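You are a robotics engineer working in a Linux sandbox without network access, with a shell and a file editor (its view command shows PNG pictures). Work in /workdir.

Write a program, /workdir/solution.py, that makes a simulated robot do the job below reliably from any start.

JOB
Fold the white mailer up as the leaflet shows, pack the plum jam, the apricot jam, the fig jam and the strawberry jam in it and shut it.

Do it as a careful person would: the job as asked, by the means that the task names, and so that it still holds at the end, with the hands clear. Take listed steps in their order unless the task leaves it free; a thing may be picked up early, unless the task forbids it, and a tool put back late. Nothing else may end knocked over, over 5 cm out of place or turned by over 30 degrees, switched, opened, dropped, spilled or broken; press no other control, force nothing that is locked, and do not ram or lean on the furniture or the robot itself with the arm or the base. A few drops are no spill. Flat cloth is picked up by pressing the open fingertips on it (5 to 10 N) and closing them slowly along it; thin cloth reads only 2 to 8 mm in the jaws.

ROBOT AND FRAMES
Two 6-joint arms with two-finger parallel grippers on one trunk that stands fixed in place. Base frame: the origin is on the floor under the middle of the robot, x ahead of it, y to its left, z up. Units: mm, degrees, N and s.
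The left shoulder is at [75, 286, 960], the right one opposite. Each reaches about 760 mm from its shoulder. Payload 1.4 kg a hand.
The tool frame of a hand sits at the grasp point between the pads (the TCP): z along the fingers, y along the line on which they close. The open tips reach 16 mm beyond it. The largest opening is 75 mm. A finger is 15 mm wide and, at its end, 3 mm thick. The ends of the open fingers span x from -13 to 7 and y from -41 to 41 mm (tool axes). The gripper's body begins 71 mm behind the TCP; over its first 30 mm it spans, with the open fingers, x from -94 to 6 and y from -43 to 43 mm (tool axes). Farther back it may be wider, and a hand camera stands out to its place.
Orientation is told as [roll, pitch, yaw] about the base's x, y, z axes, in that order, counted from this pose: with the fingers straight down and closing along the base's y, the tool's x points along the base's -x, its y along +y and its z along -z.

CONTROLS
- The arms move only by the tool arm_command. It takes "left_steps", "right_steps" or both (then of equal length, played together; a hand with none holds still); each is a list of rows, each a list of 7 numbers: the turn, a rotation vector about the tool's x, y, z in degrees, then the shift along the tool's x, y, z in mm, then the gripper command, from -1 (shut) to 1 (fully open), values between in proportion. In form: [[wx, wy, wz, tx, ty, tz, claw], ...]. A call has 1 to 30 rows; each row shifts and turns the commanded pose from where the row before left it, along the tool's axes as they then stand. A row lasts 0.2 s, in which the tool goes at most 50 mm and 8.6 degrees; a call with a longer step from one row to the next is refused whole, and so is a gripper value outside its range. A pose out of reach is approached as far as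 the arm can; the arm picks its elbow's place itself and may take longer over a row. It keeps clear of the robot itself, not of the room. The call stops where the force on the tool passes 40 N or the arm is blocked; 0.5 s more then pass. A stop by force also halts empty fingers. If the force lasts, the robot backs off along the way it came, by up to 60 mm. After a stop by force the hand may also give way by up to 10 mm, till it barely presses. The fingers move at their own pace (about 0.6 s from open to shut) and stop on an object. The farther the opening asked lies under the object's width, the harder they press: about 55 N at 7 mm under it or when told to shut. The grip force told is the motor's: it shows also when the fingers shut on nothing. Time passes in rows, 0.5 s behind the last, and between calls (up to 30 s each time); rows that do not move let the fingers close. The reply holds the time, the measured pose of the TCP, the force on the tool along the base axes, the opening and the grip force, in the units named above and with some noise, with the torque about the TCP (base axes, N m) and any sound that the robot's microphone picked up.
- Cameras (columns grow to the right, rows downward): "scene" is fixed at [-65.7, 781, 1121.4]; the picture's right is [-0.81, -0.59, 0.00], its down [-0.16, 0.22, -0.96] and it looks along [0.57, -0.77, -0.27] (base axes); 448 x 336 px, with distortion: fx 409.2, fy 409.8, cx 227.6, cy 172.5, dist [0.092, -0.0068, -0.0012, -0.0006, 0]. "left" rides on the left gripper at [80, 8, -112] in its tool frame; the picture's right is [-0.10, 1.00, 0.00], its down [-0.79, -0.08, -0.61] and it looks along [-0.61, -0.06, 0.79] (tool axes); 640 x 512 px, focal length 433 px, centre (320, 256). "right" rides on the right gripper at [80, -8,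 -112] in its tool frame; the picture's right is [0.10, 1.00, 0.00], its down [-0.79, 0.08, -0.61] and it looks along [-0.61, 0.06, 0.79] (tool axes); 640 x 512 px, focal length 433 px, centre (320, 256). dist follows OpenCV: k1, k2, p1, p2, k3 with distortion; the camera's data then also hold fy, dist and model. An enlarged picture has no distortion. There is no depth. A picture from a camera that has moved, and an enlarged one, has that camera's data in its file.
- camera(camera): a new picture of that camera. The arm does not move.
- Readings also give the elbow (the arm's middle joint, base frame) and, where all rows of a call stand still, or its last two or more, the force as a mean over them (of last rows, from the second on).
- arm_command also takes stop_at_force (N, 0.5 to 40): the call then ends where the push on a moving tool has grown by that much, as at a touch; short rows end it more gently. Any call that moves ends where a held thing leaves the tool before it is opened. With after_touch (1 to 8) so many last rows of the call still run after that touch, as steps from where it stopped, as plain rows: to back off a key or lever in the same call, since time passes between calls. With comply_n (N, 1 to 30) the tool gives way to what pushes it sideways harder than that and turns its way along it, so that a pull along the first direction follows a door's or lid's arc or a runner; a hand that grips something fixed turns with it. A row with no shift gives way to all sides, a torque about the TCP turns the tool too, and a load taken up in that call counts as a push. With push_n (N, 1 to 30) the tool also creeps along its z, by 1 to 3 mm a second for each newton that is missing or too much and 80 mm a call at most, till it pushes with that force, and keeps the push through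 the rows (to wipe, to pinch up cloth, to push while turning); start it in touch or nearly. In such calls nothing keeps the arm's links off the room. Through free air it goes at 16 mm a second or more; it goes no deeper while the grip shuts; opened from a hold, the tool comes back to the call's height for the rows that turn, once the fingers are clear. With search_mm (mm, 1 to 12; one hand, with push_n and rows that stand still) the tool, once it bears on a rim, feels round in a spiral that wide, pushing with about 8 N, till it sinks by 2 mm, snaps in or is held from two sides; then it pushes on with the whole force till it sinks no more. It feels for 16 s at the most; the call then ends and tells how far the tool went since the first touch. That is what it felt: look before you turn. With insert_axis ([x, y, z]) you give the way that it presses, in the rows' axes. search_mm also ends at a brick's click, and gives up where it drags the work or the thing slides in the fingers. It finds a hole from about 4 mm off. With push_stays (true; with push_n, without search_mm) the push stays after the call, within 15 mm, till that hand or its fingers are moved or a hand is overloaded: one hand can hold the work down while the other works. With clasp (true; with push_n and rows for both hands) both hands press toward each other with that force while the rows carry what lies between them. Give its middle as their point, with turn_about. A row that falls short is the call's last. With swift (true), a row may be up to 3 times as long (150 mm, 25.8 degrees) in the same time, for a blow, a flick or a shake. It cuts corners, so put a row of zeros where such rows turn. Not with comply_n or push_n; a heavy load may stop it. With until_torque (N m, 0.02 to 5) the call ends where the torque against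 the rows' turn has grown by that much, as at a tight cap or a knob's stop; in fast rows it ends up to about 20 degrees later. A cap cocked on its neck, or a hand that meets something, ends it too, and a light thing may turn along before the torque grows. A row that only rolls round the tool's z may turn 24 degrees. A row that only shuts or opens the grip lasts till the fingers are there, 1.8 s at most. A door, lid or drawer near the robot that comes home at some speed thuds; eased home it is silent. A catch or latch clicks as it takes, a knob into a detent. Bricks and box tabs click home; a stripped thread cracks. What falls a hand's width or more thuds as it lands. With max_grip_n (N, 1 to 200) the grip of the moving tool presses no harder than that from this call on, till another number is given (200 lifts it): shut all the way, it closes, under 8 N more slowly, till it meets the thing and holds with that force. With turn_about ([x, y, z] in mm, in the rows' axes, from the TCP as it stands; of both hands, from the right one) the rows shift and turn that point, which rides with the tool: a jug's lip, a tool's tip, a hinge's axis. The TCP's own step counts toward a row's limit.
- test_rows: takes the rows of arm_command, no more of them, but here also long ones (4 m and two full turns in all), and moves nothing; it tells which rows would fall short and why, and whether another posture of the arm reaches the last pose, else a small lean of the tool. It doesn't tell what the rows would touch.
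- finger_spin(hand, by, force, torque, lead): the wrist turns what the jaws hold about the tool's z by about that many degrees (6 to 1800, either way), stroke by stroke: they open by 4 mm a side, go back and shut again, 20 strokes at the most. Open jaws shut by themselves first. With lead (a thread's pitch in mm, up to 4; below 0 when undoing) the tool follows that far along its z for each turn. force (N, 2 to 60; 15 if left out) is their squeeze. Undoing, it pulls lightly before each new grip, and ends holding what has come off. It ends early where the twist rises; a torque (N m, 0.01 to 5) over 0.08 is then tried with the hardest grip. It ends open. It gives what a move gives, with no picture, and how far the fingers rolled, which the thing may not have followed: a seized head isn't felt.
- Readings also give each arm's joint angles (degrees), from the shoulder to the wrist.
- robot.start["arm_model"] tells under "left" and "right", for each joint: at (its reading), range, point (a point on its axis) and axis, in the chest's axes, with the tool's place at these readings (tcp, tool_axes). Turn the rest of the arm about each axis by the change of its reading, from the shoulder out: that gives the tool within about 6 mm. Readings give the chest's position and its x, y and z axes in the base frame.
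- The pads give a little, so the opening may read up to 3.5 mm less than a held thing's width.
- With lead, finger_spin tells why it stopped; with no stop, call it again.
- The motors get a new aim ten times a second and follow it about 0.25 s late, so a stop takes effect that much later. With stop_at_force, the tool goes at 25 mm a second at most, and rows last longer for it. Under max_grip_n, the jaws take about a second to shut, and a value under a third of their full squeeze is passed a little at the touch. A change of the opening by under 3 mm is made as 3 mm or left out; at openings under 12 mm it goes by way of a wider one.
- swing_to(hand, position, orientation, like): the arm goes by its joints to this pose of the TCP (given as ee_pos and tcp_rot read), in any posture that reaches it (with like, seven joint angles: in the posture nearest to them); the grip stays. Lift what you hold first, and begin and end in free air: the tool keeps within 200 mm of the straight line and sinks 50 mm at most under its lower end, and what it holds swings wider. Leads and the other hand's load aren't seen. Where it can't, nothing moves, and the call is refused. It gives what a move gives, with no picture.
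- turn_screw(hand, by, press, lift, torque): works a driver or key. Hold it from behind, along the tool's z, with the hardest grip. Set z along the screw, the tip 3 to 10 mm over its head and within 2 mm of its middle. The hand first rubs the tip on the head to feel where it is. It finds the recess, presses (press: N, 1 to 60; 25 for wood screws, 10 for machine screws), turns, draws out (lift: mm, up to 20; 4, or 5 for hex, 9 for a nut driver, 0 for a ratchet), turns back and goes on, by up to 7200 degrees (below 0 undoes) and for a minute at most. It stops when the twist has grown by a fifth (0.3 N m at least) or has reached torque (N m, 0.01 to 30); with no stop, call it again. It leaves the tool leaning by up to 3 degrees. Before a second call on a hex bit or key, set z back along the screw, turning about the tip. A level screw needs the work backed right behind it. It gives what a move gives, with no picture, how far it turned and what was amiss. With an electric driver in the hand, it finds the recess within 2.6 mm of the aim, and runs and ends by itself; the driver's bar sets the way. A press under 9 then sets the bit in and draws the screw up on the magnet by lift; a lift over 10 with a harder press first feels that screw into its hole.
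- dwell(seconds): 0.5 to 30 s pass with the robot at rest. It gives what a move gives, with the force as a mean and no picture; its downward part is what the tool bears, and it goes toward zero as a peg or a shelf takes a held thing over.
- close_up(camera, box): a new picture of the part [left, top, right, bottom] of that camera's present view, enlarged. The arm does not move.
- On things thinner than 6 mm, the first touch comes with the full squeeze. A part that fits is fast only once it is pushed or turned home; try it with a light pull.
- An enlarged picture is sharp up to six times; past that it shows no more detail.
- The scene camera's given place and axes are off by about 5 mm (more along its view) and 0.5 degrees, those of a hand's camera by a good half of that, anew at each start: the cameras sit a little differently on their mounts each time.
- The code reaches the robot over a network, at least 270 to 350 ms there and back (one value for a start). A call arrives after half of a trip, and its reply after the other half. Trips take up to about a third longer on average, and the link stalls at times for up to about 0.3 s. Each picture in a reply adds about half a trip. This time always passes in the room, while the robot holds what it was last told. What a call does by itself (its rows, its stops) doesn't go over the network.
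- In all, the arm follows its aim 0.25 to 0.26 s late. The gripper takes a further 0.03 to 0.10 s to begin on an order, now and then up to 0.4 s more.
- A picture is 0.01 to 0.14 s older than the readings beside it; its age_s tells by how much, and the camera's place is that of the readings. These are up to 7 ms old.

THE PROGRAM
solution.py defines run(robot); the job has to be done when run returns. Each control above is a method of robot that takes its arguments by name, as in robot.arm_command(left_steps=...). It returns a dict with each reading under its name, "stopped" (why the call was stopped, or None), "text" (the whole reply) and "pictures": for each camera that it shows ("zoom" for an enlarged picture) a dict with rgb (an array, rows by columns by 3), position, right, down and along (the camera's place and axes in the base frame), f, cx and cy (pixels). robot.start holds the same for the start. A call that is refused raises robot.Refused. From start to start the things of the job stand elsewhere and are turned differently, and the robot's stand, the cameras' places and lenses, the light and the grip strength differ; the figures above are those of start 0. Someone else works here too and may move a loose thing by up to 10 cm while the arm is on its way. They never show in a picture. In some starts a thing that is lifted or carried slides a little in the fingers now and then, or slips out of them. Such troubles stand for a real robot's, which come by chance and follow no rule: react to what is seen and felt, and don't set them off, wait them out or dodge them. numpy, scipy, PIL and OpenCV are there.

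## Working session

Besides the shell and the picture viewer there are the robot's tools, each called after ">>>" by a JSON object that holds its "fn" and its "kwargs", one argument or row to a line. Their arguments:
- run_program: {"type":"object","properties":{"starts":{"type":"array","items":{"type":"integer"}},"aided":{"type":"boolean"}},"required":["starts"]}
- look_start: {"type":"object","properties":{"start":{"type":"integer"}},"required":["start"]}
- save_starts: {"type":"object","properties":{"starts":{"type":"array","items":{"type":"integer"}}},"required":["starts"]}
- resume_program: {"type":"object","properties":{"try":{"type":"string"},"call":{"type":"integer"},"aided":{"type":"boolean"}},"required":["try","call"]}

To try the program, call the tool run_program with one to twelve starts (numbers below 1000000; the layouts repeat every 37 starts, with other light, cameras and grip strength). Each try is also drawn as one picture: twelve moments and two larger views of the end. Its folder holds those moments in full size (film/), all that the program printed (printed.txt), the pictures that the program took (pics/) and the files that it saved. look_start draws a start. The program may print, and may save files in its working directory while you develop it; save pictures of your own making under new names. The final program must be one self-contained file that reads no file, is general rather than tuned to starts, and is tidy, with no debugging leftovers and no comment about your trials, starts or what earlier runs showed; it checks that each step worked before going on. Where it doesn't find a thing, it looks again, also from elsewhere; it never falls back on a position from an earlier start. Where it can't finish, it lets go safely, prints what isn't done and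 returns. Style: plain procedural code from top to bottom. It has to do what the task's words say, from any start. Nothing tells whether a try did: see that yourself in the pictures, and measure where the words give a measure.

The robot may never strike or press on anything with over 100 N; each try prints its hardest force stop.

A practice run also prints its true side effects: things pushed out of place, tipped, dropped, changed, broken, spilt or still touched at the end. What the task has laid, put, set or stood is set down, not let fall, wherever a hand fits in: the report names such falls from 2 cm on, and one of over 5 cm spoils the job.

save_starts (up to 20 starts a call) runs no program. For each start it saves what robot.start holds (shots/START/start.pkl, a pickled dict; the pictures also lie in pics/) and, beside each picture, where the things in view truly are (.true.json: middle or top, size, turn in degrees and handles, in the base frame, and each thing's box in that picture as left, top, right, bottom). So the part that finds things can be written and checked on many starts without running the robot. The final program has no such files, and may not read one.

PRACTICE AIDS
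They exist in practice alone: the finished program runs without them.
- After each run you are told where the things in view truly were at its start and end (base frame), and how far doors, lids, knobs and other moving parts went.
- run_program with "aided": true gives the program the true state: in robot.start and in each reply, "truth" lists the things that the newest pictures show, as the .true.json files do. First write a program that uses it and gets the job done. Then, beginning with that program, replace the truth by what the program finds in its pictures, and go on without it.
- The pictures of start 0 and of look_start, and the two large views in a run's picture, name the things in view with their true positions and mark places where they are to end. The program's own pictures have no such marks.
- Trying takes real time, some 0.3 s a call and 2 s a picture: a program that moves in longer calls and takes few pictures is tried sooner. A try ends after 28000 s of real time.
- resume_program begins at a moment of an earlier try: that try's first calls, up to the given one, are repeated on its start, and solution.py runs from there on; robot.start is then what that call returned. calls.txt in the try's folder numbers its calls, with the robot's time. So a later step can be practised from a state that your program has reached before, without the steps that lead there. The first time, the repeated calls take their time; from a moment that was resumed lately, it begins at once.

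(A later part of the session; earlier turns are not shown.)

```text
truly, at the start (base frame, mm): white mailer middle [404.0, 279.0, 771.0], turned -82.0 degrees; plum jam middle [421.0, -201.0, 799.0], turned -4.0 degrees; white mailer inside top [408.0, 280.0, 773.0], turned -82.0 degrees; apricot jam middle [498.0, -223.0, 799.0], turned -28.0 degrees; fig jam middle [520.0, -146.0, 799.0], turned -4.0 degrees; strawberry jam middle [444.0, -124.0, 799.0], turned -28.0 degrees; white mailer right front ear middle [333.0, 157.0, 771.0], turned to -0.0 degrees (shut 90.0, open 0.0); white mailer front wall middle [316.0, 266.0, 771.0], turned to 0.0 degrees (shut 90.0, open 0.0); white mailer right outer wall middle [421.0, 160.0, 771.0], turned to -0.0 degrees (shut 90.0, open 0.0); white mailer right wall top middle [426.0, 126.0, 771.0], turned to 0.0 degrees (shut 90.0, open 0.0); white mailer right inner wall middle [431.0, 92.0, 771.0], turned to 0.0 degrees (shut 90.0, open 0.0); white mailer right back ear middle [506.0, 183.0, 771.0], turned to -0.0 degrees (shut 90.0, open 0.0); white mailer left front ear middle [301.0, 376.0, 771.0], turned to -0.0 degrees (shut 90.0, open 0.0); white mailer back wall middle [492.0, 292.0, 771.0], turned to -0.0 degrees (shut 90.0, open 0.0); white mailer left outer wall middle [386.0, 398.0, 771.0], turned to -0.0 degrees (shut 90.0, open 0.0); white mailer left wall top middle [381.0, 432.0, 771.0], turned to 0.0 degrees (shut 90.0, open 0.0)
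truly, at the end (base frame, mm): white mailer middle [405.0, 110.0, 771.0], turned -38.0 degrees; white mailer front wall middle [369.0, 64.0, 803.0], turned to 89.3 degrees (shut 90.0, open 0.0); white mailer tuck flap middle [371.0, 67.0, 802.0], turned to 88.1 degrees (shut 90.0, open 0.0); white mailer lid middle [405.0, 111.0, 832.0], turned to 91.5 degrees (shut 90.0, open 0.0); white mailer left wall top middle [338.0, 162.0, 835.0], turned to 89.8 degrees (shut 90.0, open 0.0); white mailer left lid wing middle [345.0, 158.0, 809.0], turned to 89.1 degrees (shut 90.0, open 0.0); white mailer left inner wall middle [341.0, 160.0, 804.0], turned to 89.6 degrees (shut 90.0, open 0.0); white mailer left outer wall middle [335.0, 164.0, 803.0], turned to 89.6 degrees (shut 90.0, open 0.0); white mailer right wall top middle [472.0, 58.0, 834.0], turned to 90.6 degrees (shut 90.0, open 0.0); white mailer right inner wall middle [469.0, 60.0, 803.0], turned to 88.8 degrees (shut 90.0, open 0.0); white mailer right outer wall middle [475.0, 56.0, 803.0], turned to 89.6 degrees (shut 90.0, open 0.0); white mailer back wall middle [440.0, 155.0, 803.0], turned to 90.9 degrees (shut 90.0, open 0.0); jam tray middle [471.0, -174.0, 776.0], turned -16.0 degrees
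truly, parts that move: white mailer right front ear turns from 90 (shut) to 0 (open) degrees: -0 at the start, -55.1 to 165.9 on the way, 89.5 at the end; white mailer front wall turns from 90 (shut) to 0 (open) degrees: 0 at the start, 0 to 156.6 on the way, 89.3 at the end; white mailer right outer wall turns from 90 (shut) to 0 (open) degrees: -0 at the start, -0.1 to 90.4 on the way, 89.6 at the end; white mailer right wall top turns from 90 (shut) to 0 (open) degrees: 0 at the start, -0.4 to 92.1 on the way, 90.6 at the end; white mailer right inner wall turns from 90 (shut) to 0 (open) degrees: 0 at the start, 0 to 118.3 on the way, 88.8 at the end; white mailer right back ear turns from 90 (shut) to 0 (open) degrees: -0 at the start, -77.7 to 172 on the way, 89.5 at the end; white mailer left front ear turns from 90 (shut) to 0 (open) degrees: -0 at the start, -55.1 to 166.3 on the way, 89.5 at the end; white mailer back wall turns from 90 (shut) to 0 (open) degrees: -0 at the start, -0.2 to 161.1 on the way, 90.9 at the end

start 270: the program ran to its end; ended at 1271 s after 482 calls; force stops 0; side effects: none; picture: runs/111_start270/film.png
truly, at the start (base frame, mm): white mailer middle [433.0, 265.0, 771.0], turned -68.0 degrees; plum jam middle [564.0, -121.0, 799.0], turned 106.0 degrees; white mailer inside top [437.0, 266.0, 773.0], turned -68.0 degrees; apricot jam middle [559.0, -42.0, 799.0], turned 82.0 degrees; fig jam middle [479.0, -47.0, 799.0], turned 106.0 degrees; strawberry jam middle [484.0, -127.0, 799.0], turned 82.0 degrees; white mailer front wall middle [351.0, 232.0, 771.0], turned to 0.0 degrees (shut 90.0, open 0.0); white mailer right front ear middle [393.0, 130.0, 771.0], turned to -0.0 degrees (shut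 90.0, open 0.0); white mailer left front ear middle [311.0, 335.0, 771.0], turned to -0.0 degrees (shut 90.0, open 0.0); white mailer right outer wall middle [478.0, 153.0, 771.0], turned to -0.0 degrees (shut 90.0, open 0.0); white mailer left outer wall middle [389.0, 376.0, 771.0], turned to -0.0 degrees (shut 90.0, open 0.0); white mailer right wall top middle [490.0, 121.0, 771.0], turned to -0.0 degrees (shut 90.0, open 0.0); white mailer left wall top middle [377.0, 409.0, 771.0], turned to 0.0 degrees (shut 90.0, open 0.0); white mailer right inner wall middle [503.0, 89.0, 771.0], turned to 0.0 degrees (shut 90.0, open 0.0); white mailer back wall middle [516.0, 298.0, 771.0], turned to -0.0 degrees (shut 90.0, open 0.0); white mailer left inner wall middle [364.0, 441.0, 771.0], turned to 0.0 degrees (shut 90.0, open 0.0)
truly, at the end (base frame, mm): white mailer left wall top middle [339.0, 165.0, 835.0], turned to 88.7 degrees (shut 90.0, open 0.0); white mailer left lid wing middle [347.0, 162.0, 809.0], turned to 89.3 degrees (shut 90.0, open 0.0); white mailer lid middle [414.0, 123.0, 832.0], turned to 91.5 degrees (shut 90.0, open 0.0); white mailer left outer wall middle [336.0, 167.0, 803.0], turned to 89.6 degrees (shut 90.0, open 0.0); white mailer back wall middle [442.0, 172.0, 803.0], turned to 90.9 degrees (shut 90.0, open 0.0); white mailer tuck flap middle [386.0, 75.0, 802.0], turned to 88.1 degrees (shut 90.0, open 0.0); white mailer front wall middle [385.0, 72.0, 803.0], turned to 89.3 degrees (shut 90.0, open 0.0); white mailer right wall top middle [487.0, 80.0, 834.0], turned to 90.4 degrees (shut 90.0, open 0.0); white mailer right inner wall middle [484.0, 82.0, 803.0], turned to 88.9 degrees (shut 90.0, open 0.0); white mailer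 right outer wall middle [490.0, 79.0, 803.0], turned to 89.6 degrees (shut 90.0, open 0.0); jam tray middle [521.0, -86.0, 776.0], turned 95.0 degrees
truly, parts that move: white mailer front wall turns from 90 (shut) to 0 (open) degrees: 0 at the start, 0 to 159.9 on the way, 89.3 at the end; white mailer right front ear turns from 90 (shut) to 0 (open) degrees: -0 at the start, -66.7 to 167.1 on the way, 89.5 at the end; white mailer left front ear turns from 90 (shut) to 0 (open) degrees: -0 at the start, -66.7 to 166.8 on the way, 89.5 at the end; white mailer right outer wall turns from 90 (shut) to 0 (open) degrees: -0 at the start, -0.2 to 90.5 on the way, 89.6 at the end; white mailer left outer wall turns from 90 (shut) to 0 (open) degrees: -0 at the start, -0.6 to 90.3 on the way, 89.6 at the end; white mailer right wall top turns from 90 (shut) to 0 (open) degrees: -0 at the start, -0.1 to 91.9 on the way, 90.4 at the end; white mailer left wall top turns from 90 (shut) to 0 (open) degrees: 0 at the start, -0.5 to 98.2 on the way, 88.7 at the end; white mailer right inner wall turns from 90 (shut) to 0 (open) degrees: 0 at the start, 0 to 129.5 on the way, 88.9 at the end

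start 271: the program ran to its end; ended at 1362 s after 521 calls; force stops 0; side effects: none; picture: runs/111_start271/film.png
truly, at the start (base frame, mm): white mailer middle [330.0, 122.0, 771.0], turned -102.0 degrees; plum jam middle [461.0, -255.0, 799.0], turned -137.0 degrees; white mailer inside top [334.0, 121.0, 773.0], turned -102.0 degrees; apricot jam middle [392.0, -297.0, 799.0], turned -161.0 degrees; fig jam middle [434.0, -365.0, 799.0], turned -137.0 degrees; strawberry jam middle [502.0, -324.0, 799.0], turned -161.0 degrees; white mailer right outer wall middle [304.0, 5.0, 771.0], turned to -0.0 degrees (shut 90.0, open 0.0); white mailer right front ear middle [221.0, 33.0, 771.0], turned to -0.0 degrees (shut 90.0, open 0.0); white mailer right wall top middle [297.0, -29.0, 771.0], turned to 0.0 degrees (shut 90.0, open 0.0); white mailer right inner wall middle [290.0, -63.0, 771.0], turned to 0.0 degrees (shut 90.0, open 0.0); white mailer front wall middle [244.0, 141.0, 771.0], turned to 0.0 degrees (shut 90.0, open 0.0); white mailer right back ear middle [392.0, -5.0, 771.0], turned to 0.0 degrees (shut 90.0, open 0.0); white mailer back wall middle [417.0, 103.0, 771.0], turned to -0.0 degrees (shut 90.0, open 0.0); white mailer right lid wing middle [482.0, -14.0, 771.0], turned to 0.0 degrees (shut 90.0, open 0.0); white mailer left front ear middle [268.0, 249.0, 771.0], turned to -0.0 degrees (shut 90.0, open 0.0); white mailer left outer wall middle [356.0, 239.0, 771.0], turned to -0.0 degrees (shut 90.0, open 0.0)
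truly, at the end (base frame, mm): white mailer middle [412.0, 119.0, 771.0], turned -44.0 degrees; plum jam middle [460.0, 119.0, 796.0], turned -97.0 degrees; apricot jam middle [423.0, 86.0, 796.0], turned -113.0 degrees; fig jam middle [375.0, 126.0, 796.0], turned -80.0 degrees; strawberry jam middle [412.0, 164.0, 796.0], turned -104.0 degrees; white mailer left lid wing middle [374.0, 192.0, 887.0], turned to 88.5 degrees (shut 90.0, open 0.0); white mailer left wall top middle [350.0, 178.0, 835.0], turned to 89.0 degrees (shut 90.0, open 0.0); white mailer tuck flap middle [421.0, 129.0, 951.0], turned to 69.0 degrees (shut 90.0, open 0.0); white mailer lid middle [446.0, 155.0, 890.0], turned to 9.5 degrees (shut 90.0, open 0.0); white mailer left outer wall middle [348.0, 180.0, 803.0], turned to 89.6 degrees (shut 90.0, open 0.0); white mailer front wall middle [373.0, 78.0, 803.0], turned to 90.7 degrees (shut 90.0, open 0.0); white mailer back wall middle [452.0, 161.0, 803.0], turned to 89.4 degrees (shut 90.0, open 0.0); white mailer right lid wing middle [486.0, 85.0, 887.0], turned to 90.6 degrees (shut 90.0, open 0.0); white mailer right wall top middle [474.0, 60.0, 834.0], turned to 90.8 degrees (shut 90.0, open 0.0); white mailer right inner wall middle [471.0, 63.0, 803.0], turned to 88.6 degrees (shut 90.0, open 0.0); white mailer right back ear middle [496.0, 84.0, 802.0], turned to 89.5 degrees (shut 90.0, open 0.0)
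truly, parts that move: white mailer right outer wall turns from 90 (shut) to 0 (open) degrees: -0 at the start, -0.1 to 90.5 on the way, 89.6 at the end; white mailer right front ear turns from 90 (shut) to 0 (open) degrees: -0 at the start, -52.7 to 166.9 on the way, 89.5 at the end; white mailer right wall top turns from 90 (shut) to 0 (open) degrees: 0 at the start, -0.1 to 92.4 on the way, 90.8 at the end; white mailer right inner wall turns from 90 (shut) to 0 (open) degrees: 0 at the start, 0 to 130.3 on the way, 88.6 at the end; white mailer front wall turns from 90 (shut) to 0 (open) degrees: 0 at the start, 0 to 155.8 on the way, 90.7 at the end; white mailer right back ear turns from 90 (shut) to 0 (open) degrees: 0 at the start, -77.3 to 172 on the way, 89.5 at the end; white mailer back wall turns from 90 (shut) to 0 (open) degrees: -0 at the start, -0.1 to 161 on the way, 89.4 at the end; white mailer right lid wing turns from 90 (shut) to 0 (open) degrees: 0 at the start, 0 to 166.2 on the way, 90.6 at the end
Stopped because the lid does not stay shut. Not done: shutting the lid.

start 272: the program ran to its end; ended at 1256 s after 461 calls; force stops 0; side effects: none; picture: runs/111_start272/film.png
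truly, at the start (base frame, mm): white mailer middle [476.0, 174.0, 771.0], turned -118.0 degrees; plum jam middle [539.0, -139.0, 799.0], turned -120.0 degrees; white mailer inside top [480.0, 173.0, 773.0], turned -118.0 degrees; apricot jam middle [486.0, -198.0, 799.0], turned -144.0 degrees; fig jam middle [545.0, -252.0, 799.0], turned -120.0 degrees; strawberry jam middle [599.0, -193.0, 799.0], turned -144.0 degrees; white mailer right front ear middle [347.0, 118.0, 771.0], turned to -0.0 degrees (shut 90.0, open 0.0); white mailer front wall middle [398.0, 216.0, 771.0], turned to 0.0 degrees (shut 90.0, open 0.0); white mailer right outer wall middle [419.0, 69.0, 771.0], turned to -0.0 degrees (shut 90.0, open 0.0); white mailer right wall top middle [403.0, 38.0, 771.0], turned to 0.0 degrees (shut 90.0, open 0.0); white mailer right inner wall middle [387.0, 8.0, 771.0], turned to 0.0 degrees (shut 90.0, open 0.0); jam tray middle [542.0, -196.0, 776.0], turned -132.0 degrees; white mailer right back ear middle [501.0, 36.0, 771.0], turned to 0.0 degrees (shut 90.0, open 0.0); white mailer left front ear middle [451.0, 313.0, 771.0], turned to -0.0 degrees (shut 90.0, open 0.0); white mailer back wall middle [555.0, 132.0, 771.0], turned to -0.0 degrees (shut 90.0, open 0.0); white mailer left outer wall middle [533.0, 280.0, 771.0], turned to -0.0 degrees (shut 90.0, open 0.0)
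truly, at the end (base frame, mm): white mailer left wall top middle [374.0, 128.0, 835.0], turned to 89.8 degrees (shut 90.0, open 0.0); white mailer left lid wing middle [381.0, 124.0, 810.0], turned to 89.0 degrees (shut 90.0, open 0.0); white mailer lid middle [441.0, 75.0, 833.0], turned to 90.7 degrees (shut 90.0, open 0.0); white mailer left outer wall middle [371.0, 130.0, 803.0], turned to 89.6 degrees (shut 90.0, open 0.0); white mailer back wall middle [476.0, 119.0, 803.0], turned to 90.9 degrees (shut 90.0, open 0.0); white mailer tuck flap middle [406.0, 32.0, 803.0], turned to 88.9 degrees (shut 90.0, open 0.0); white mailer front wall middle [405.0, 30.0, 803.0], turned to 89.3 degrees (shut 90.0, open 0.0); white mailer right wall top middle [507.0, 22.0, 834.0], turned to 91.5 degrees (shut 90.0, open 0.0); white mailer right inner wall middle [504.0, 24.0, 803.0], turned to 87.9 degrees (shut 90.0, open 0.0); white mailer right outer wall middle [510.0, 20.0, 803.0], turned to 89.6 degrees (shut 90.0, open 0.0); jam tray middle [542.0, -196.0, 776.0], turned -132.0 degrees
truly, parts that move: white mailer right front ear turns from 90 (shut) to 0 (open) degrees: -0 at the start, -54.5 to 166.8 on the way, 89.5 at the end; white mailer front wall turns from 90 (shut) to 0 (open) degrees: 0 at the start, 0 to 156.3 on the way, 89.3 at the end; white mailer right outer wall turns from 90 (shut) to 0 (open) degrees: -0 at the start, -0.2 to 90.4 on the way, 89.6 at the end; white mailer right wall top turns from 90 (shut) to 0 (open) degrees: 0 at the start, -0.1 to 92.6 on the way, 91.5 at the end; white mailer right inner wall turns from 90 (shut) to 0 (open) degrees: 0 at the start, 0 to 117 on the way, 87.9 at the end; white mailer right back ear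 turns from 90 (shut) to 0 (open) degrees: 0 at the start, -40.5 to 172 on the way, 89.5 at the end; white mailer left front ear turns from 90 (shut) to 0 (open) degrees: -0 at the start, -54.5 to 165.1 on the way, 89.5 at the end; white mailer back wall turns from 90 (shut) to 0 (open) degrees: -0 at the start, -0.1 to 160.9 on the way, 90.9 at the end

start 273: the program ran to its end; ended at 1271 s after 474 calls; force stops 1, the hardest at 55 N; side effects: none; picture: runs/111_start273/film.png
truly, at the start (base frame, mm): white mailer middle [347.0, 128.0, 771.0], turned -115.0 degrees; plum jam middle [478.0, -237.0, 799.0], turned -161.0 degrees; white mailer inside top [351.0, 127.0, 773.0], turned -115.0 degrees; apricot jam middle [399.0, -246.0, 799.0], turned 175.0 degrees; fig jam middle [408.0, -326.0, 799.0], turned -161.0 degrees; strawberry jam middle [487.0, -317.0, 799.0], turned 175.0 degrees; white mailer right outer wall middle [297.0, 19.0, 771.0], turned to -0.0 degrees (shut 90.0, open 0.0); white mailer right wall top middle [282.0, -12.0, 771.0], turned to 0.0 degrees (shut 90.0, open 0.0); white mailer right inner wall middle [268.0, -44.0, 771.0], turned to 0.0 degrees (shut 90.0, open 0.0); white mailer right front ear middle [221.0, 64.0, 771.0], turned to -0.0 degrees (shut 90.0, open 0.0); white mailer right back ear middle [381.0, -9.0, 771.0], turned to 0.0 degrees (shut 90.0, open 0.0); jam tray middle [443.0, -281.0, 776.0], turned -173.0 degrees; white mailer front wall middle [266.0, 165.0, 771.0], turned to 0.0 degrees (shut 90.0, open 0.0); white mailer back wall middle [428.0, 91.0, 771.0], turned to -0.0 degrees (shut 90.0, open 0.0); white mailer right lid wing middle [466.0, -36.0, 771.0], turned to 0.0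 degrees (shut 90.0, open 0.0); white mailer lid middle [507.0, 55.0, 771.0], turned to -0.0 degrees (shut 90.0, open 0.0)
truly, at the end (base frame, mm): white mailer left wall top middle [346.0, 165.0, 835.0], turned to 89.4 degrees (shut 90.0, open 0.0); white mailer left lid wing middle [353.0, 160.0, 809.0], turned to 89.1 degrees (shut 90.0, open 0.0); white mailer lid middle [413.0, 112.0, 832.0], turned to 91.5 degrees (shut 90.0, open 0.0); white mailer left inner wall middle [349.0, 162.0, 804.0], turned to 89.9 degrees (shut 90.0, open 0.0); white mailer left outer wall middle [344.0, 167.0, 803.0], turned to 89.6 degrees (shut 90.0, open 0.0); white mailer back wall middle [449.0, 156.0, 803.0], turned to 90.9 degrees (shut 90.0, open 0.0); white mailer tuck flap middle [379.0, 69.0, 802.0], turned to 88.1 degrees (shut 90.0, open 0.0); white mailer front wall middle [377.0, 66.0, 803.0], turned to 89.3 degrees (shut 90.0, open 0.0); white mailer right wall top middle [480.0, 58.0, 835.0], turned to 90.2 degrees (shut 90.0, open 0.0); white mailer right lid wing middle [474.0, 64.0, 809.0], turned to 89.4 degrees (shut 90.0, open 0.0); white mailer right inner wall middle [477.0, 60.0, 803.0], turned to 89.1 degrees (shut 90.0, open 0.0); white mailer right outer wall middle [482.0, 56.0, 803.0], turned to 89.6 degrees (shut 90.0, open 0.0); jam tray middle [443.0, -281.0, 776.0], turned -173.0 degrees; mailer leaflet middle [759.0, 125.0, 903.0], turned -76.0 degrees
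truly, parts that move: white mailer right outer wall turns from 90 (shut) to 0 (open) degrees: -0 at the start, -0.1 to 90.5 on the way, 89.6 at the end; white mailer right wall top turns from 90 (shut) to 0 (open) degrees: 0 at the start, -0.4 to 91.8 on the way, 90.2 at the end; white mailer right inner wall turns from 90 (shut) to 0 (open) degrees: 0 at the start, 0 to 127.2 on the way, 89.1 at the end; white mailer right front ear turns from 90 (shut) to 0 (open) degrees: -0 at the start, -45.6 to 165.7 on the way, 89.5 at the end; white mailer right back ear turns from 90 (shut) to 0 (open) degrees: 0 at the start, -76.2 to 172 on the way, 89.5 at the end; white mailer front wall turns from 90 (shut) to 0 (open) degrees: 0 at the start, 0 to 153.8 on the way, 89.3 at the end; white mailer back wall turns from 90 (shut) to 0 (open) degrees: -0 at the start, -0.1 to 160.7 on the way, 90.9 at the end; white mailer right lid wing turns from 90 (shut) to 0 (open) degrees: 0 at the start, 0 to 164 on the way, 89.4 at the end

start 274: the program ran to its end; ended at 1241 s after 458 calls; force stops 1, the hardest at 40 N; side effects: none; picture: runs/111_start274/film.png
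truly, at the start (base frame, mm): white mailer middle [438.0, 281.0, 771.0], turned -87.0 degrees; plum jam middle [379.0, -209.0, 799.0], turned -25.0 degrees; white mailer inside top [442.0, 281.0, 773.0], turned -87.0 degrees; apricot jam middle [444.0, -256.0, 799.0], turned -49.0 degrees; fig jam middle [491.0, -192.0, 799.0], turned -25.0 degrees; strawberry jam middle [427.0, -144.0, 799.0], turned -49.0 degrees; white mailer right front ear middle [357.0, 166.0, 771.0], turned to -0.0 degrees (shut 90.0, open 0.0); white mailer front wall middle [349.0, 276.0, 771.0], turned to 0.0 degrees (shut 90.0, open 0.0); white mailer right outer wall middle [445.0, 161.0, 771.0], turned to -0.0 degrees (shut 90.0, open 0.0); white mailer right wall top middle [447.0, 127.0, 771.0], turned to 0.0 degrees (shut 90.0, open 0.0); white mailer right inner wall middle [449.0, 92.0, 771.0], turned to 0.0 degrees (shut 90.0, open 0.0); white mailer right back ear middle [532.0, 176.0, 771.0], turned to -0.0 degrees (shut 90.0, open 0.0); white mailer left front ear middle [343.0, 386.0, 771.0], turned to -0.0 degrees (shut 90.0, open 0.0); white mailer back wall middle [527.0, 287.0, 771.0], turned to -0.0 degrees (shut 90.0, open 0.0); white mailer left outer wall middle [430.0, 401.0, 771.0], turned to -0.0 degrees (shut 90.0, open 0.0); white mailer left wall top middle [428.0, 436.0, 771.0], turned to 0.0 degrees (shut 90.0, open 0.0)
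truly, at the end (base frame, mm): white mailer left wall top middle [349.0, 150.0, 835.0], turned to 89.2 degrees (shut 90.0, open 0.0); white mailer left lid wing middle [356.0, 145.0, 809.0], turned to 89.1 degrees (shut 90.0, open 0.0); white mailer lid middle [414.0, 94.0, 832.0], turned to 91.5 degrees (shut 90.0, open 0.0); white mailer left outer wall middle [347.0, 152.0, 803.0], turned to 89.6 degrees (shut 90.0, open 0.0); white mailer back wall middle [451.0, 136.0, 803.0], turned to 90.9 degrees (shut 90.0, open 0.0); white mailer tuck flap middle [377.0, 52.0, 802.0], turned to 88.1 degrees (shut 90.0, open 0.0); white mailer front wall middle [375.0, 50.0, 803.0], turned to 89.3 degrees (shut 90.0, open 0.0); white mailer right wall top middle [477.0, 36.0, 835.0], turned to 90.2 degrees (shut 90.0, open 0.0); white mailer right inner wall middle [474.0, 39.0, 803.0], turned to 89.2 degrees (shut 90.0, open 0.0); white mailer right outer wall middle [479.0, 34.0, 803.0], turned to 89.6 degrees (shut 90.0, open 0.0); jam tray middle [435.0, -200.0, 776.0], turned -37.0 degrees
truly, parts that move: white mailer right front ear turns from 90 (shut) to 0 (open) degrees: -0 at the start, -64.8 to 165.3 on the way, 89.5 at the end; white mailer front wall turns from 90 (shut) to 0 (open) degrees: 0 at the start, 0 to 159.5 on the way, 89.3 at the end; white mailer right outer wall turns from 90 (shut) to 0 (open) degrees: -0 at the start, -0.1 to 90.4 on the way, 89.6 at the end; white mailer right wall top turns from 90 (shut) to 0 (open) degrees: 0 at the start, -0.5 to 91.7 on the way, 90.2 at the end; white mailer right inner wall turns from 90 (shut) to 0 (open) degrees: 0 at the start, 0 to 131.6 on the way, 89.2 at the end; white mailer right back ear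 turns from 90 (shut) to 0 (open) degrees: -0 at the start, -76.9 to 172 on the way, 89.5 at the end; white mailer left front ear turns from 90 (shut) to 0 (open) degrees: -0 at the start, -64.8 to 170.2 on the way, 89.5 at the end; white mailer back wall turns from 90 (shut) to 0 (open) degrees: -0 at the start, -0.1 to 160.9 on the way, 90.9 at the end

start 275: the program ran to its end; ended at 1417 s after 528 calls; force stops 0; side effects: none; picture: runs/111_start275/film.png
truly, at the start (base frame, mm): white mailer middle [446.0, 113.0, 771.0], turned -78.0 degrees; plum jam middle [574.0, -175.0, 799.0], turned -173.0 degrees; white mailer inside top [450.0, 114.0, 773.0], turned -78.0 degrees; apricot jam middle [494.0, -168.0, 799.0], turned 163.0 degrees; fig jam middle [488.0, -248.0, 799.0], turned -173.0 degrees; strawberry jam middle [568.0, -254.0, 799.0], turned 163.0 degrees; white mailer front wall middle [359.0, 95.0, 771.0], turned to 0.0 degrees (shut 90.0, open 0.0); white mailer right front ear middle [382.0, -13.0, 771.0], turned to -0.0 degrees (shut 90.0, open 0.0); white mailer left front ear middle [338.0, 203.0, 771.0], turned to -0.0 degrees (shut 90.0, open 0.0); white mailer right outer wall middle [470.0, -5.0, 771.0], turned to -0.0 degrees (shut 90.0, open 0.0); white mailer right wall top middle [477.0, -39.0, 771.0], turned to 0.0 degrees (shut 90.0, open 0.0); white mailer left outer wall middle [421.0, 230.0, 771.0], turned to -0.0 degrees (shut 90.0, open 0.0); white mailer right inner wall middle [484.0, -72.0, 771.0], turned to 0.0 degrees (shut 90.0, open 0.0); white mailer left wall top middle [414.0, 265.0, 771.0], turned to 0.0 degrees (shut 90.0, open 0.0); white mailer back wall middle [533.0, 131.0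, 771.0], turned to -0.0 degrees (shut 90.0, open 0.0); white mailer right back ear middle [554.0, 22.0, 771.0], turned to -0.0 degrees (shut 90.0, open 0.0)
truly, at the end (base frame, mm): white mailer left wall top middle [384.0, 133.0, 835.0], turned to 89.0 degrees (shut 90.0, open 0.0); white mailer left lid wing middle [391.0, 129.0, 809.0], turned to 89.1 degrees (shut 90.0, open 0.0); white mailer lid middle [451.0, 80.0, 832.0], turned to 91.5 degrees (shut 90.0, open 0.0); white mailer left outer wall middle [381.0, 135.0, 803.0], turned to 89.6 degrees (shut 90.0, open 0.0); white mailer back wall middle [486.0, 124.0, 803.0], turned to 90.9 degrees (shut 90.0, open 0.0); white mailer tuck flap middle [416.0, 37.0, 802.0], turned to 88.1 degrees (shut 90.0, open 0.0); white mailer front wall middle [414.0, 35.0, 803.0], turned to 89.4 degrees (shut 90.0, open 0.0); white mailer right wall top middle [517.0, 27.0, 834.0], turned to 90.5 degrees (shut 90.0, open 0.0); white mailer right inner wall middle [514.0, 29.0, 803.0], turned to 88.9 degrees (shut 90.0, open 0.0); white mailer right outer wall middle [519.0, 24.0, 803.0], turned to 89.6 degrees (shut 90.0, open 0.0); jam tray middle [531.0, -211.0, 776.0], turned 175.0 degrees
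truly, parts that move: white mailer front wall turns from 90 (shut) to 0 (open) degrees: 0 at the start, 0 to 157.9 on the way, 89.4 at the end; white mailer right front ear turns from 90 (shut) to 0 (open) degrees: -0 at the start, -59.3 to 166.8 on the way, 89.5 at the end; white mailer left front ear turns from 90 (shut) to 0 (open) degrees: -0 at the start, -59.3 to 166.5 on the way, 89.5 at the end; white mailer right outer wall turns from 90 (shut) to 0 (open) degrees: -0 at the start, -0.1 to 90.4 on the way, 89.6 at the end; white mailer right wall top turns from 90 (shut) to 0 (open) degrees: 0 at the start, -0.3 to 92.2 on the way, 90.5 at the end; white mailer left outer wall turns from 90 (shut) to 0 (open) degrees: -0 at the start, -0.5 to 90.4 on the way, 89.6 at the end; white mailer right inner wall turns from 90 (shut) to 0 (open) degrees: 0 at the start, 0 to 119.9 on the way, 88.9 at the end; white mailer left wall top turns from 90 (shut) to 0 (open) degrees: 0 at the start, -1 to 98 on the way, 89 at the end

start 276: the program ran to its end; ended at 1396 s after 515 calls; force stops 0; side effects: none; picture: runs/111_start276/film.png
truly, at the start (base frame, mm): white mailer middle [425.0, 202.0, 771.0], turned -82.0 degrees; plum jam middle [466.0, -99.0, 799.0], turned -120.0 degrees; white mailer inside top [429.0, 203.0, 773.0], turned -82.0 degrees; apricot jam middle [413.0, -159.0, 799.0], turned -144.0 degrees; fig jam middle [472.0, -212.0, 799.0], turned -120.0 degrees; strawberry jam middle [526.0, -152.0, 799.0], turned -144.0 degrees; white mailer front wall middle [338.0, 190.0, 771.0], turned to -0.0 degrees (shut 90.0, open 0.0); white mailer right front ear middle [354.0, 81.0, 771.0], turned to -0.0 degrees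 (shut 90.0, open 0.0); white mailer right outer wall middle [442.0, 83.0, 771.0], turned to -0.0 degrees (shut 90.0, open 0.0); white mailer left front ear middle [323.0, 300.0, 771.0], turned to -0.0 degrees (shut 90.0, open 0.0); white mailer right wall top middle [447.0, 49.0, 771.0], turned to 0.0 degrees (shut 90.0, open 0.0); white mailer right inner wall middle [451.0, 15.0, 771.0], turned to 0.0 degrees (shut 90.0, open 0.0); white mailer left outer wall middle [409.0, 321.0, 771.0], turned to -0.0 degrees (shut 90.0, open 0.0); white mailer back wall middle [514.0, 215.0, 771.0], turned to -0.0 degrees (shut 90.0, open 0.0); white mailer right back ear middle [527.0, 105.0, 771.0], turned to 0.0 degrees (shut 90.0, open 0.0); white mailer left wall top middle [404.0, 356.0, 771.0], turned to 0.0 degrees (shut 90.0, open 0.0)
truly, at the end (base frame, mm): white mailer left wall top middle [391.0, 139.0, 834.0], turned to 90.6 degrees (shut 90.0, open 0.0); white mailer left lid wing middle [398.0, 135.0, 809.0], turned to 89.1 degrees (shut 90.0, open 0.0); white mailer lid middle [458.0, 86.0, 832.0], turned to 91.5 degrees (shut 90.0, open 0.0); white mailer left outer wall middle [388.0, 141.0, 803.0], turned to 89.6 degrees (shut 90.0, open 0.0); white mailer back wall middle [493.0, 130.0, 803.0], turned to 90.9 degrees (shut 90.0, open 0.0); white mailer tuck flap middle [423.0, 43.0, 802.0], turned to 88.1 degrees (shut 90.0, open 0.0); white mailer front wall middle [421.0, 40.0, 803.0], turned to 89.3 degrees (shut 90.0, open 0.0); white mailer right wall top middle [524.0, 32.0, 834.0], turned to 91.0 degrees (shut 90.0, open 0.0); white mailer right inner wall middle [521.0, 35.0, 803.0], turned to 88.4 degrees (shut 90.0, open 0.0); white mailer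 right outer wall middle [526.0, 30.0, 803.0], turned to 89.6 degrees (shut 90.0, open 0.0); jam tray middle [469.0, -155.0, 776.0], turned -132.0 degrees
truly, parts that move: white mailer front wall turns from 90 (shut) to 0 (open) degrees: -0 at the start, -0 to 157.5 on the way, 89.3 at the end; white mailer right front ear turns from 90 (shut) to 0 (open) degrees: -0 at the start, -58.3 to 166.1 on the way, 89.5 at the end; white mailer right outer wall turns from 90 (shut) to 0 (open) degrees: -0 at the start, -0.2 to 90.5 on the way, 89.6 at the end; white mailer left front ear turns from 90 (shut) to 0 (open) degrees: -0 at the start, -58.3 to 166.4 on the way, 89.5 at the end; white mailer right wall top turns from 90 (shut) to 0 (open) degrees: 0 at the start, -0.3 to 92.7 on the way, 91 at the end; white mailer right inner wall turns from 90 (shut) to 0 (open) degrees: 0 at the start, 0 to 133.4 on the way, 88.4 at the end; white mailer left outer wall turns from 90 (shut) to 0 (open) degrees: -0 at the start, -1.4 to 90.4 on the way, 89.6 at the end; white mailer back wall turns from 90 (shut) to 0 (open) degrees: -0 at the start, -0.3 to 160.8 on the way, 90.9 at the end

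start 277: the program ran to its end; ended at 1331 s after 498 calls; force stops 0; side effects: none; picture: runs/111_start277/film.png
truly, at the start (base frame, mm): white mailer middle [278.0, 58.0, 771.0], turned -83.0 degrees; plum jam middle [507.0, -273.0, 799.0], turned 159.0 degrees; white mailer inside top [282.0, 59.0, 773.0], turned -83.0 degrees; apricot jam middle [439.0, -230.0, 799.0], turned 135.0 degrees; fig jam middle [396.0, -297.0, 799.0], turned 159.0 degrees; strawberry jam middle [463.0, -340.0, 799.0], turned 135.0 degrees; white mailer front wall middle [190.0, 48.0, 771.0], turned to -0.0 degrees (shut 90.0, open 0.0); white mailer right outer wall middle [292.0, -61.0, 771.0], turned to -0.0 degrees (shut 90.0, open 0.0); white mailer back wall middle [367.0, 68.0, 771.0], turned to -0.0 degrees (shut 90.0, open 0.0); white mailer right front ear middle [204.0, -61.0, 771.0], turned to -0.0 degrees (shut 90.0, open 0.0); white mailer right inner wall middle [300.0, -130.0, 771.0], turned to 0.0 degrees (shut 90.0, open 0.0); white mailer right back ear middle [378.0, -41.0, 771.0], turned to 0.0 degrees (shut 90.0, open 0.0); white mailer right wall top middle [296.0, -96.0, 771.0], turned to 0.0 degrees (shut 90.0, open 0.0); white mailer left outer wall middle [265.0, 178.0, 771.0], turned to -0.0 degrees (shut 90.0, open 0.0); jam tray middle [451.0, -285.0, 776.0], turned 147.0 degrees; white mailer left front ear middle [179.0, 158.0, 771.0], turned to -0.0 degrees (shut 90.0, open 0.0)
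truly, at the end (base frame, mm): white mailer left wall top middle [342.0, 151.0, 835.0], turned to 89.2 degrees (shut 90.0, open 0.0); white mailer left lid wing middle [348.0, 147.0, 809.0], turned to 89.1 degrees (shut 90.0, open 0.0); white mailer lid middle [409.0, 99.0, 832.0], turned to 91.5 degrees (shut 90.0, open 0.0); white mailer left outer wall middle [339.0, 153.0, 803.0], turned to 89.6 degrees (shut 90.0, open 0.0); white mailer back wall middle [444.0, 144.0, 803.0], turned to 90.9 degrees (shut 90.0, open 0.0); white mailer tuck flap middle [375.0, 56.0, 802.0], turned to 88.1 degrees (shut 90.0, open 0.0); white mailer front wall middle [373.0, 53.0, 803.0], turned to 89.4 degrees (shut 90.0, open 0.0); white mailer right wall top middle [476.0, 47.0, 835.0], turned to 90.1 degrees (shut 90.0, open 0.0); white mailer right inner wall middle [473.0, 49.0, 804.0], turned to 89.3 degrees (shut 90.0, open 0.0); white mailer right outer wall middle [479.0, 45.0, 803.0], turned to 89.6 degrees (shut 90.0, open 0.0); jam tray middle [451.0, -285.0, 776.0], turned 147.0 degrees; mailer leaflet middle [746.0, 75.0, 903.0], turned -93.0 degrees
truly, parts that move: white mailer front wall turns from 90 (shut) to 0 (open) degrees: -0 at the start, -0 to 155.9 on the way, 89.4 at the end; white mailer right outer wall turns from 90 (shut) to 0 (open) degrees: -0 at the start, -0.1 to 90.4 on the way, 89.6 at the end; white mailer back wall turns from 90 (shut) to 0 (open) degrees: -0 at the start, -0.2 to 160.9 on the way, 90.9 at the end; white mailer right front ear turns from 90 (shut) to 0 (open) degrees: -0 at the start, -53.2 to 165.5 on the way, 89.5 at the end; white mailer right inner wall turns from 90 (shut) to 0 (open) degrees: 0 at the start, 0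 to 119 on the way, 89.3 at the end; white mailer right back ear turns from 90 (shut) to 0 (open) degrees: 0 at the start, -40.3 to 172 on the way, 89.5 at the end; white mailer right wall top turns from 90 (shut) to 0 (open) degrees: 0 at the start, 0 to 91.6 on the way, 90.1 at the end; white mailer left outer wall turns from 90 (shut) to 0 (open) degrees: -0 at the start, -1.1 to 90.4 on the way, 89.6 at the end
```

```bash
cd /workdir; sed -n '/shut_lid 0/,$p' runs/111_start271/log.txt | cut -c1-220 | head -150
```

```text
== 466 t1229 shut_lid 0 [402. 114.  49.]
  fit 470 l [0.8]  moved [-3.  0. -0.] off [5. 4. 0.] tuck=68~3/64 wL=89~1/88 wR=92~2/91?
  fit 473 l [0.71]  moved [-2.  1.  0.] off [7. 4. 1.]
  . 474  l [122.  20.  95.] F [ 3. -0. -0.] g 74.8 0 wR=91 wL=88 lid=-74 tuck=69 B[399. 110.  47.]
  . 477  l [ -8.  16. 117.] F [-1. -0.  2.] g 35.0 1 wR=91 wL=88 lid=52 tuck=100 B[411. 118.  47.]
  . 478  l [-30.  17.  77.] F [-3.  0.  3.] g 42.5 0 wR=91 wL=89 lid=77 tuck=84 B[411. 118.  47.]
  . 479  l [-50.  24.  72.] F [ 1. -0.  1.] g 61.4 1 wR=91 wL=89 lid=82 tuck=65 B[412. 119.  46.]
  . 480  l [-67.  25.  64.] F [-0.  5. 13.] g 74.6 1 wL=89 lid=87 tuck=45 B[412. 119.  46.]
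  . 481  l [-65.  27.  56.] F [-4. 10. 28.] g 74.6 1 wL=89 lid=88 tuck=27 B[412. 119.  46.]
  fit 484 l [0.68]  moved [-14.   3.  -1.] off [ 3. -0.  1.] lid=40~0/38 tuck=64~2/50WRONG
  fit 486 l [0.61]  moved [-3.  1. -0.] off [5. 3. 1.] lid=40~0/38 tuck=64~2/50WRONG
  fit 489 l [0.61]  moved [ 1. -1. -0.] off [3. 2. 1.] lid=88~40/38 tuck=64~2/50WRONG
  lid seen at 40.0 wR=91 wL=88 lid=38 tuck=50 B[412. 119.  46.]
== 489 t1299 shut_lid 1 [415. 121.  47.]
== 489 t1299 reopen_lid [415. 121.  47.]
  fit 491 l [0.73]  moved [ 4.  5. -1.] off [ 4. -4.  1.] tuck=62~2/50WRONG
  fit 495 l [0.75]  moved [-6. -4.  1.] off [6. 3. 1.] lid=9~0/10 tuck=71~1/69
  fit 497 l [0.73]  moved [-1.  0. -0.] off [6. 3. 1.] tuck=71~1/69 wL=94~1/88 wR=86~4/91?
   !! UPSET 497 a way point is out of reach in ['shut_lid', 'approach', 'go', 'move', 'drive', 'within_reach']
== 497 t1322 recover [418. 122.  47.]
  fit 499 l [0.76]  moved [ 0.  0. -0.] off [7. 3. 1.] wR=86~3/91?
== 499 t1325 shut_lid 2 [419. 122.  47.]
  fit 501 l [0.77]  moved [ 0.  0. -0.] off [6. 3. 1.] tuck=71~1/69 wL=93~1/88 wR=86~5/91?
   !! UPSET 501 a way point is out of reach in ['shut_lid', 'approach', 'go', 'move', 'drive', 'within_reach']
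== 501 t1328 recover [418. 122.  47.]
  fit 503 l [0.75]  moved [-0.  0. -0.] off [7. 3. 1.] wR=86~4/91?
== 503 t1331 shut_lid 3 [419. 122.  47.]
  fit 505 l [0.77]  moved [ 0. -0.  0.] off [7. 3. 1.] tuck=71~1/69 wL=94~1/88 wR=86~5/91?
   !! UPSET 505 a way point is out of reach in ['shut_lid', 'approach', 'go', 'move', 'drive', 'within_reach']
== 505 t1334 recover [419. 122.  47.]
  fit 507 l [0.77]  moved [ 0.  0. -0.] off [7. 3. 0.] wR=86~4/91?
== 507 t1337 shut_lid 4 [419. 122.  46.]
  fit 509 l [0.77]  moved [-0. -0. -0.] off [7. 3. 0.] tuck=71~1/69 wL=94~1/88 wR=85~5/91?
   !! UPSET 509 a way point is out of reach in ['shut_lid', 'approach', 'go', 'move', 'drive', 'within_reach']
== 509 t1340 recover [419. 122.  46.]
  fit 511 l [0.75]  moved [ 0.  0. -0.] off [7. 3. 0.] wR=85~4/91?
== 511 t1343 shut_lid 5 [419. 122.  46.]
  fit 513 l [0.75]  moved [ 0. -0. -0.] off [7. 3. 0.] tuck=71~1/69 wL=94~1/88 wR=85~5/91?
   !! UPSET 513 a way point is out of reach in ['shut_lid', 'approach', 'go', 'move', 'drive', 'within_reach']
== 513 t1345 recover [419. 122.  46.]
  fit 516 l [0.75]  moved [ 0. -1.  0.] off [6. 4. 1.] wR=85~3/91?
== 516 t1352 shut_lid 6 [418. 123.  47.]
  fit 518 l [0.76]  moved [-0.  0. -0.] off [7. 4. 0.] tuck=71~1/69 wL=94~1/88 wR=86~5/91?
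   !! UPSET 518 a way point is out of reach in ['shut_lid', 'approach', 'go', 'move', 'drive', 'within_reach']
== 518 t1355 recover [419. 123.  46.]
  fit 521 l [0.75]  moved [-0. -1.  0.] off [6. 5. 1.] wR=85~3/91?
   !! UNFINISHED 521 the lid does not stay shut
== end 521 1361.8 wL=88 lid=10 tuck=69 B[412. 119.  46.]
```

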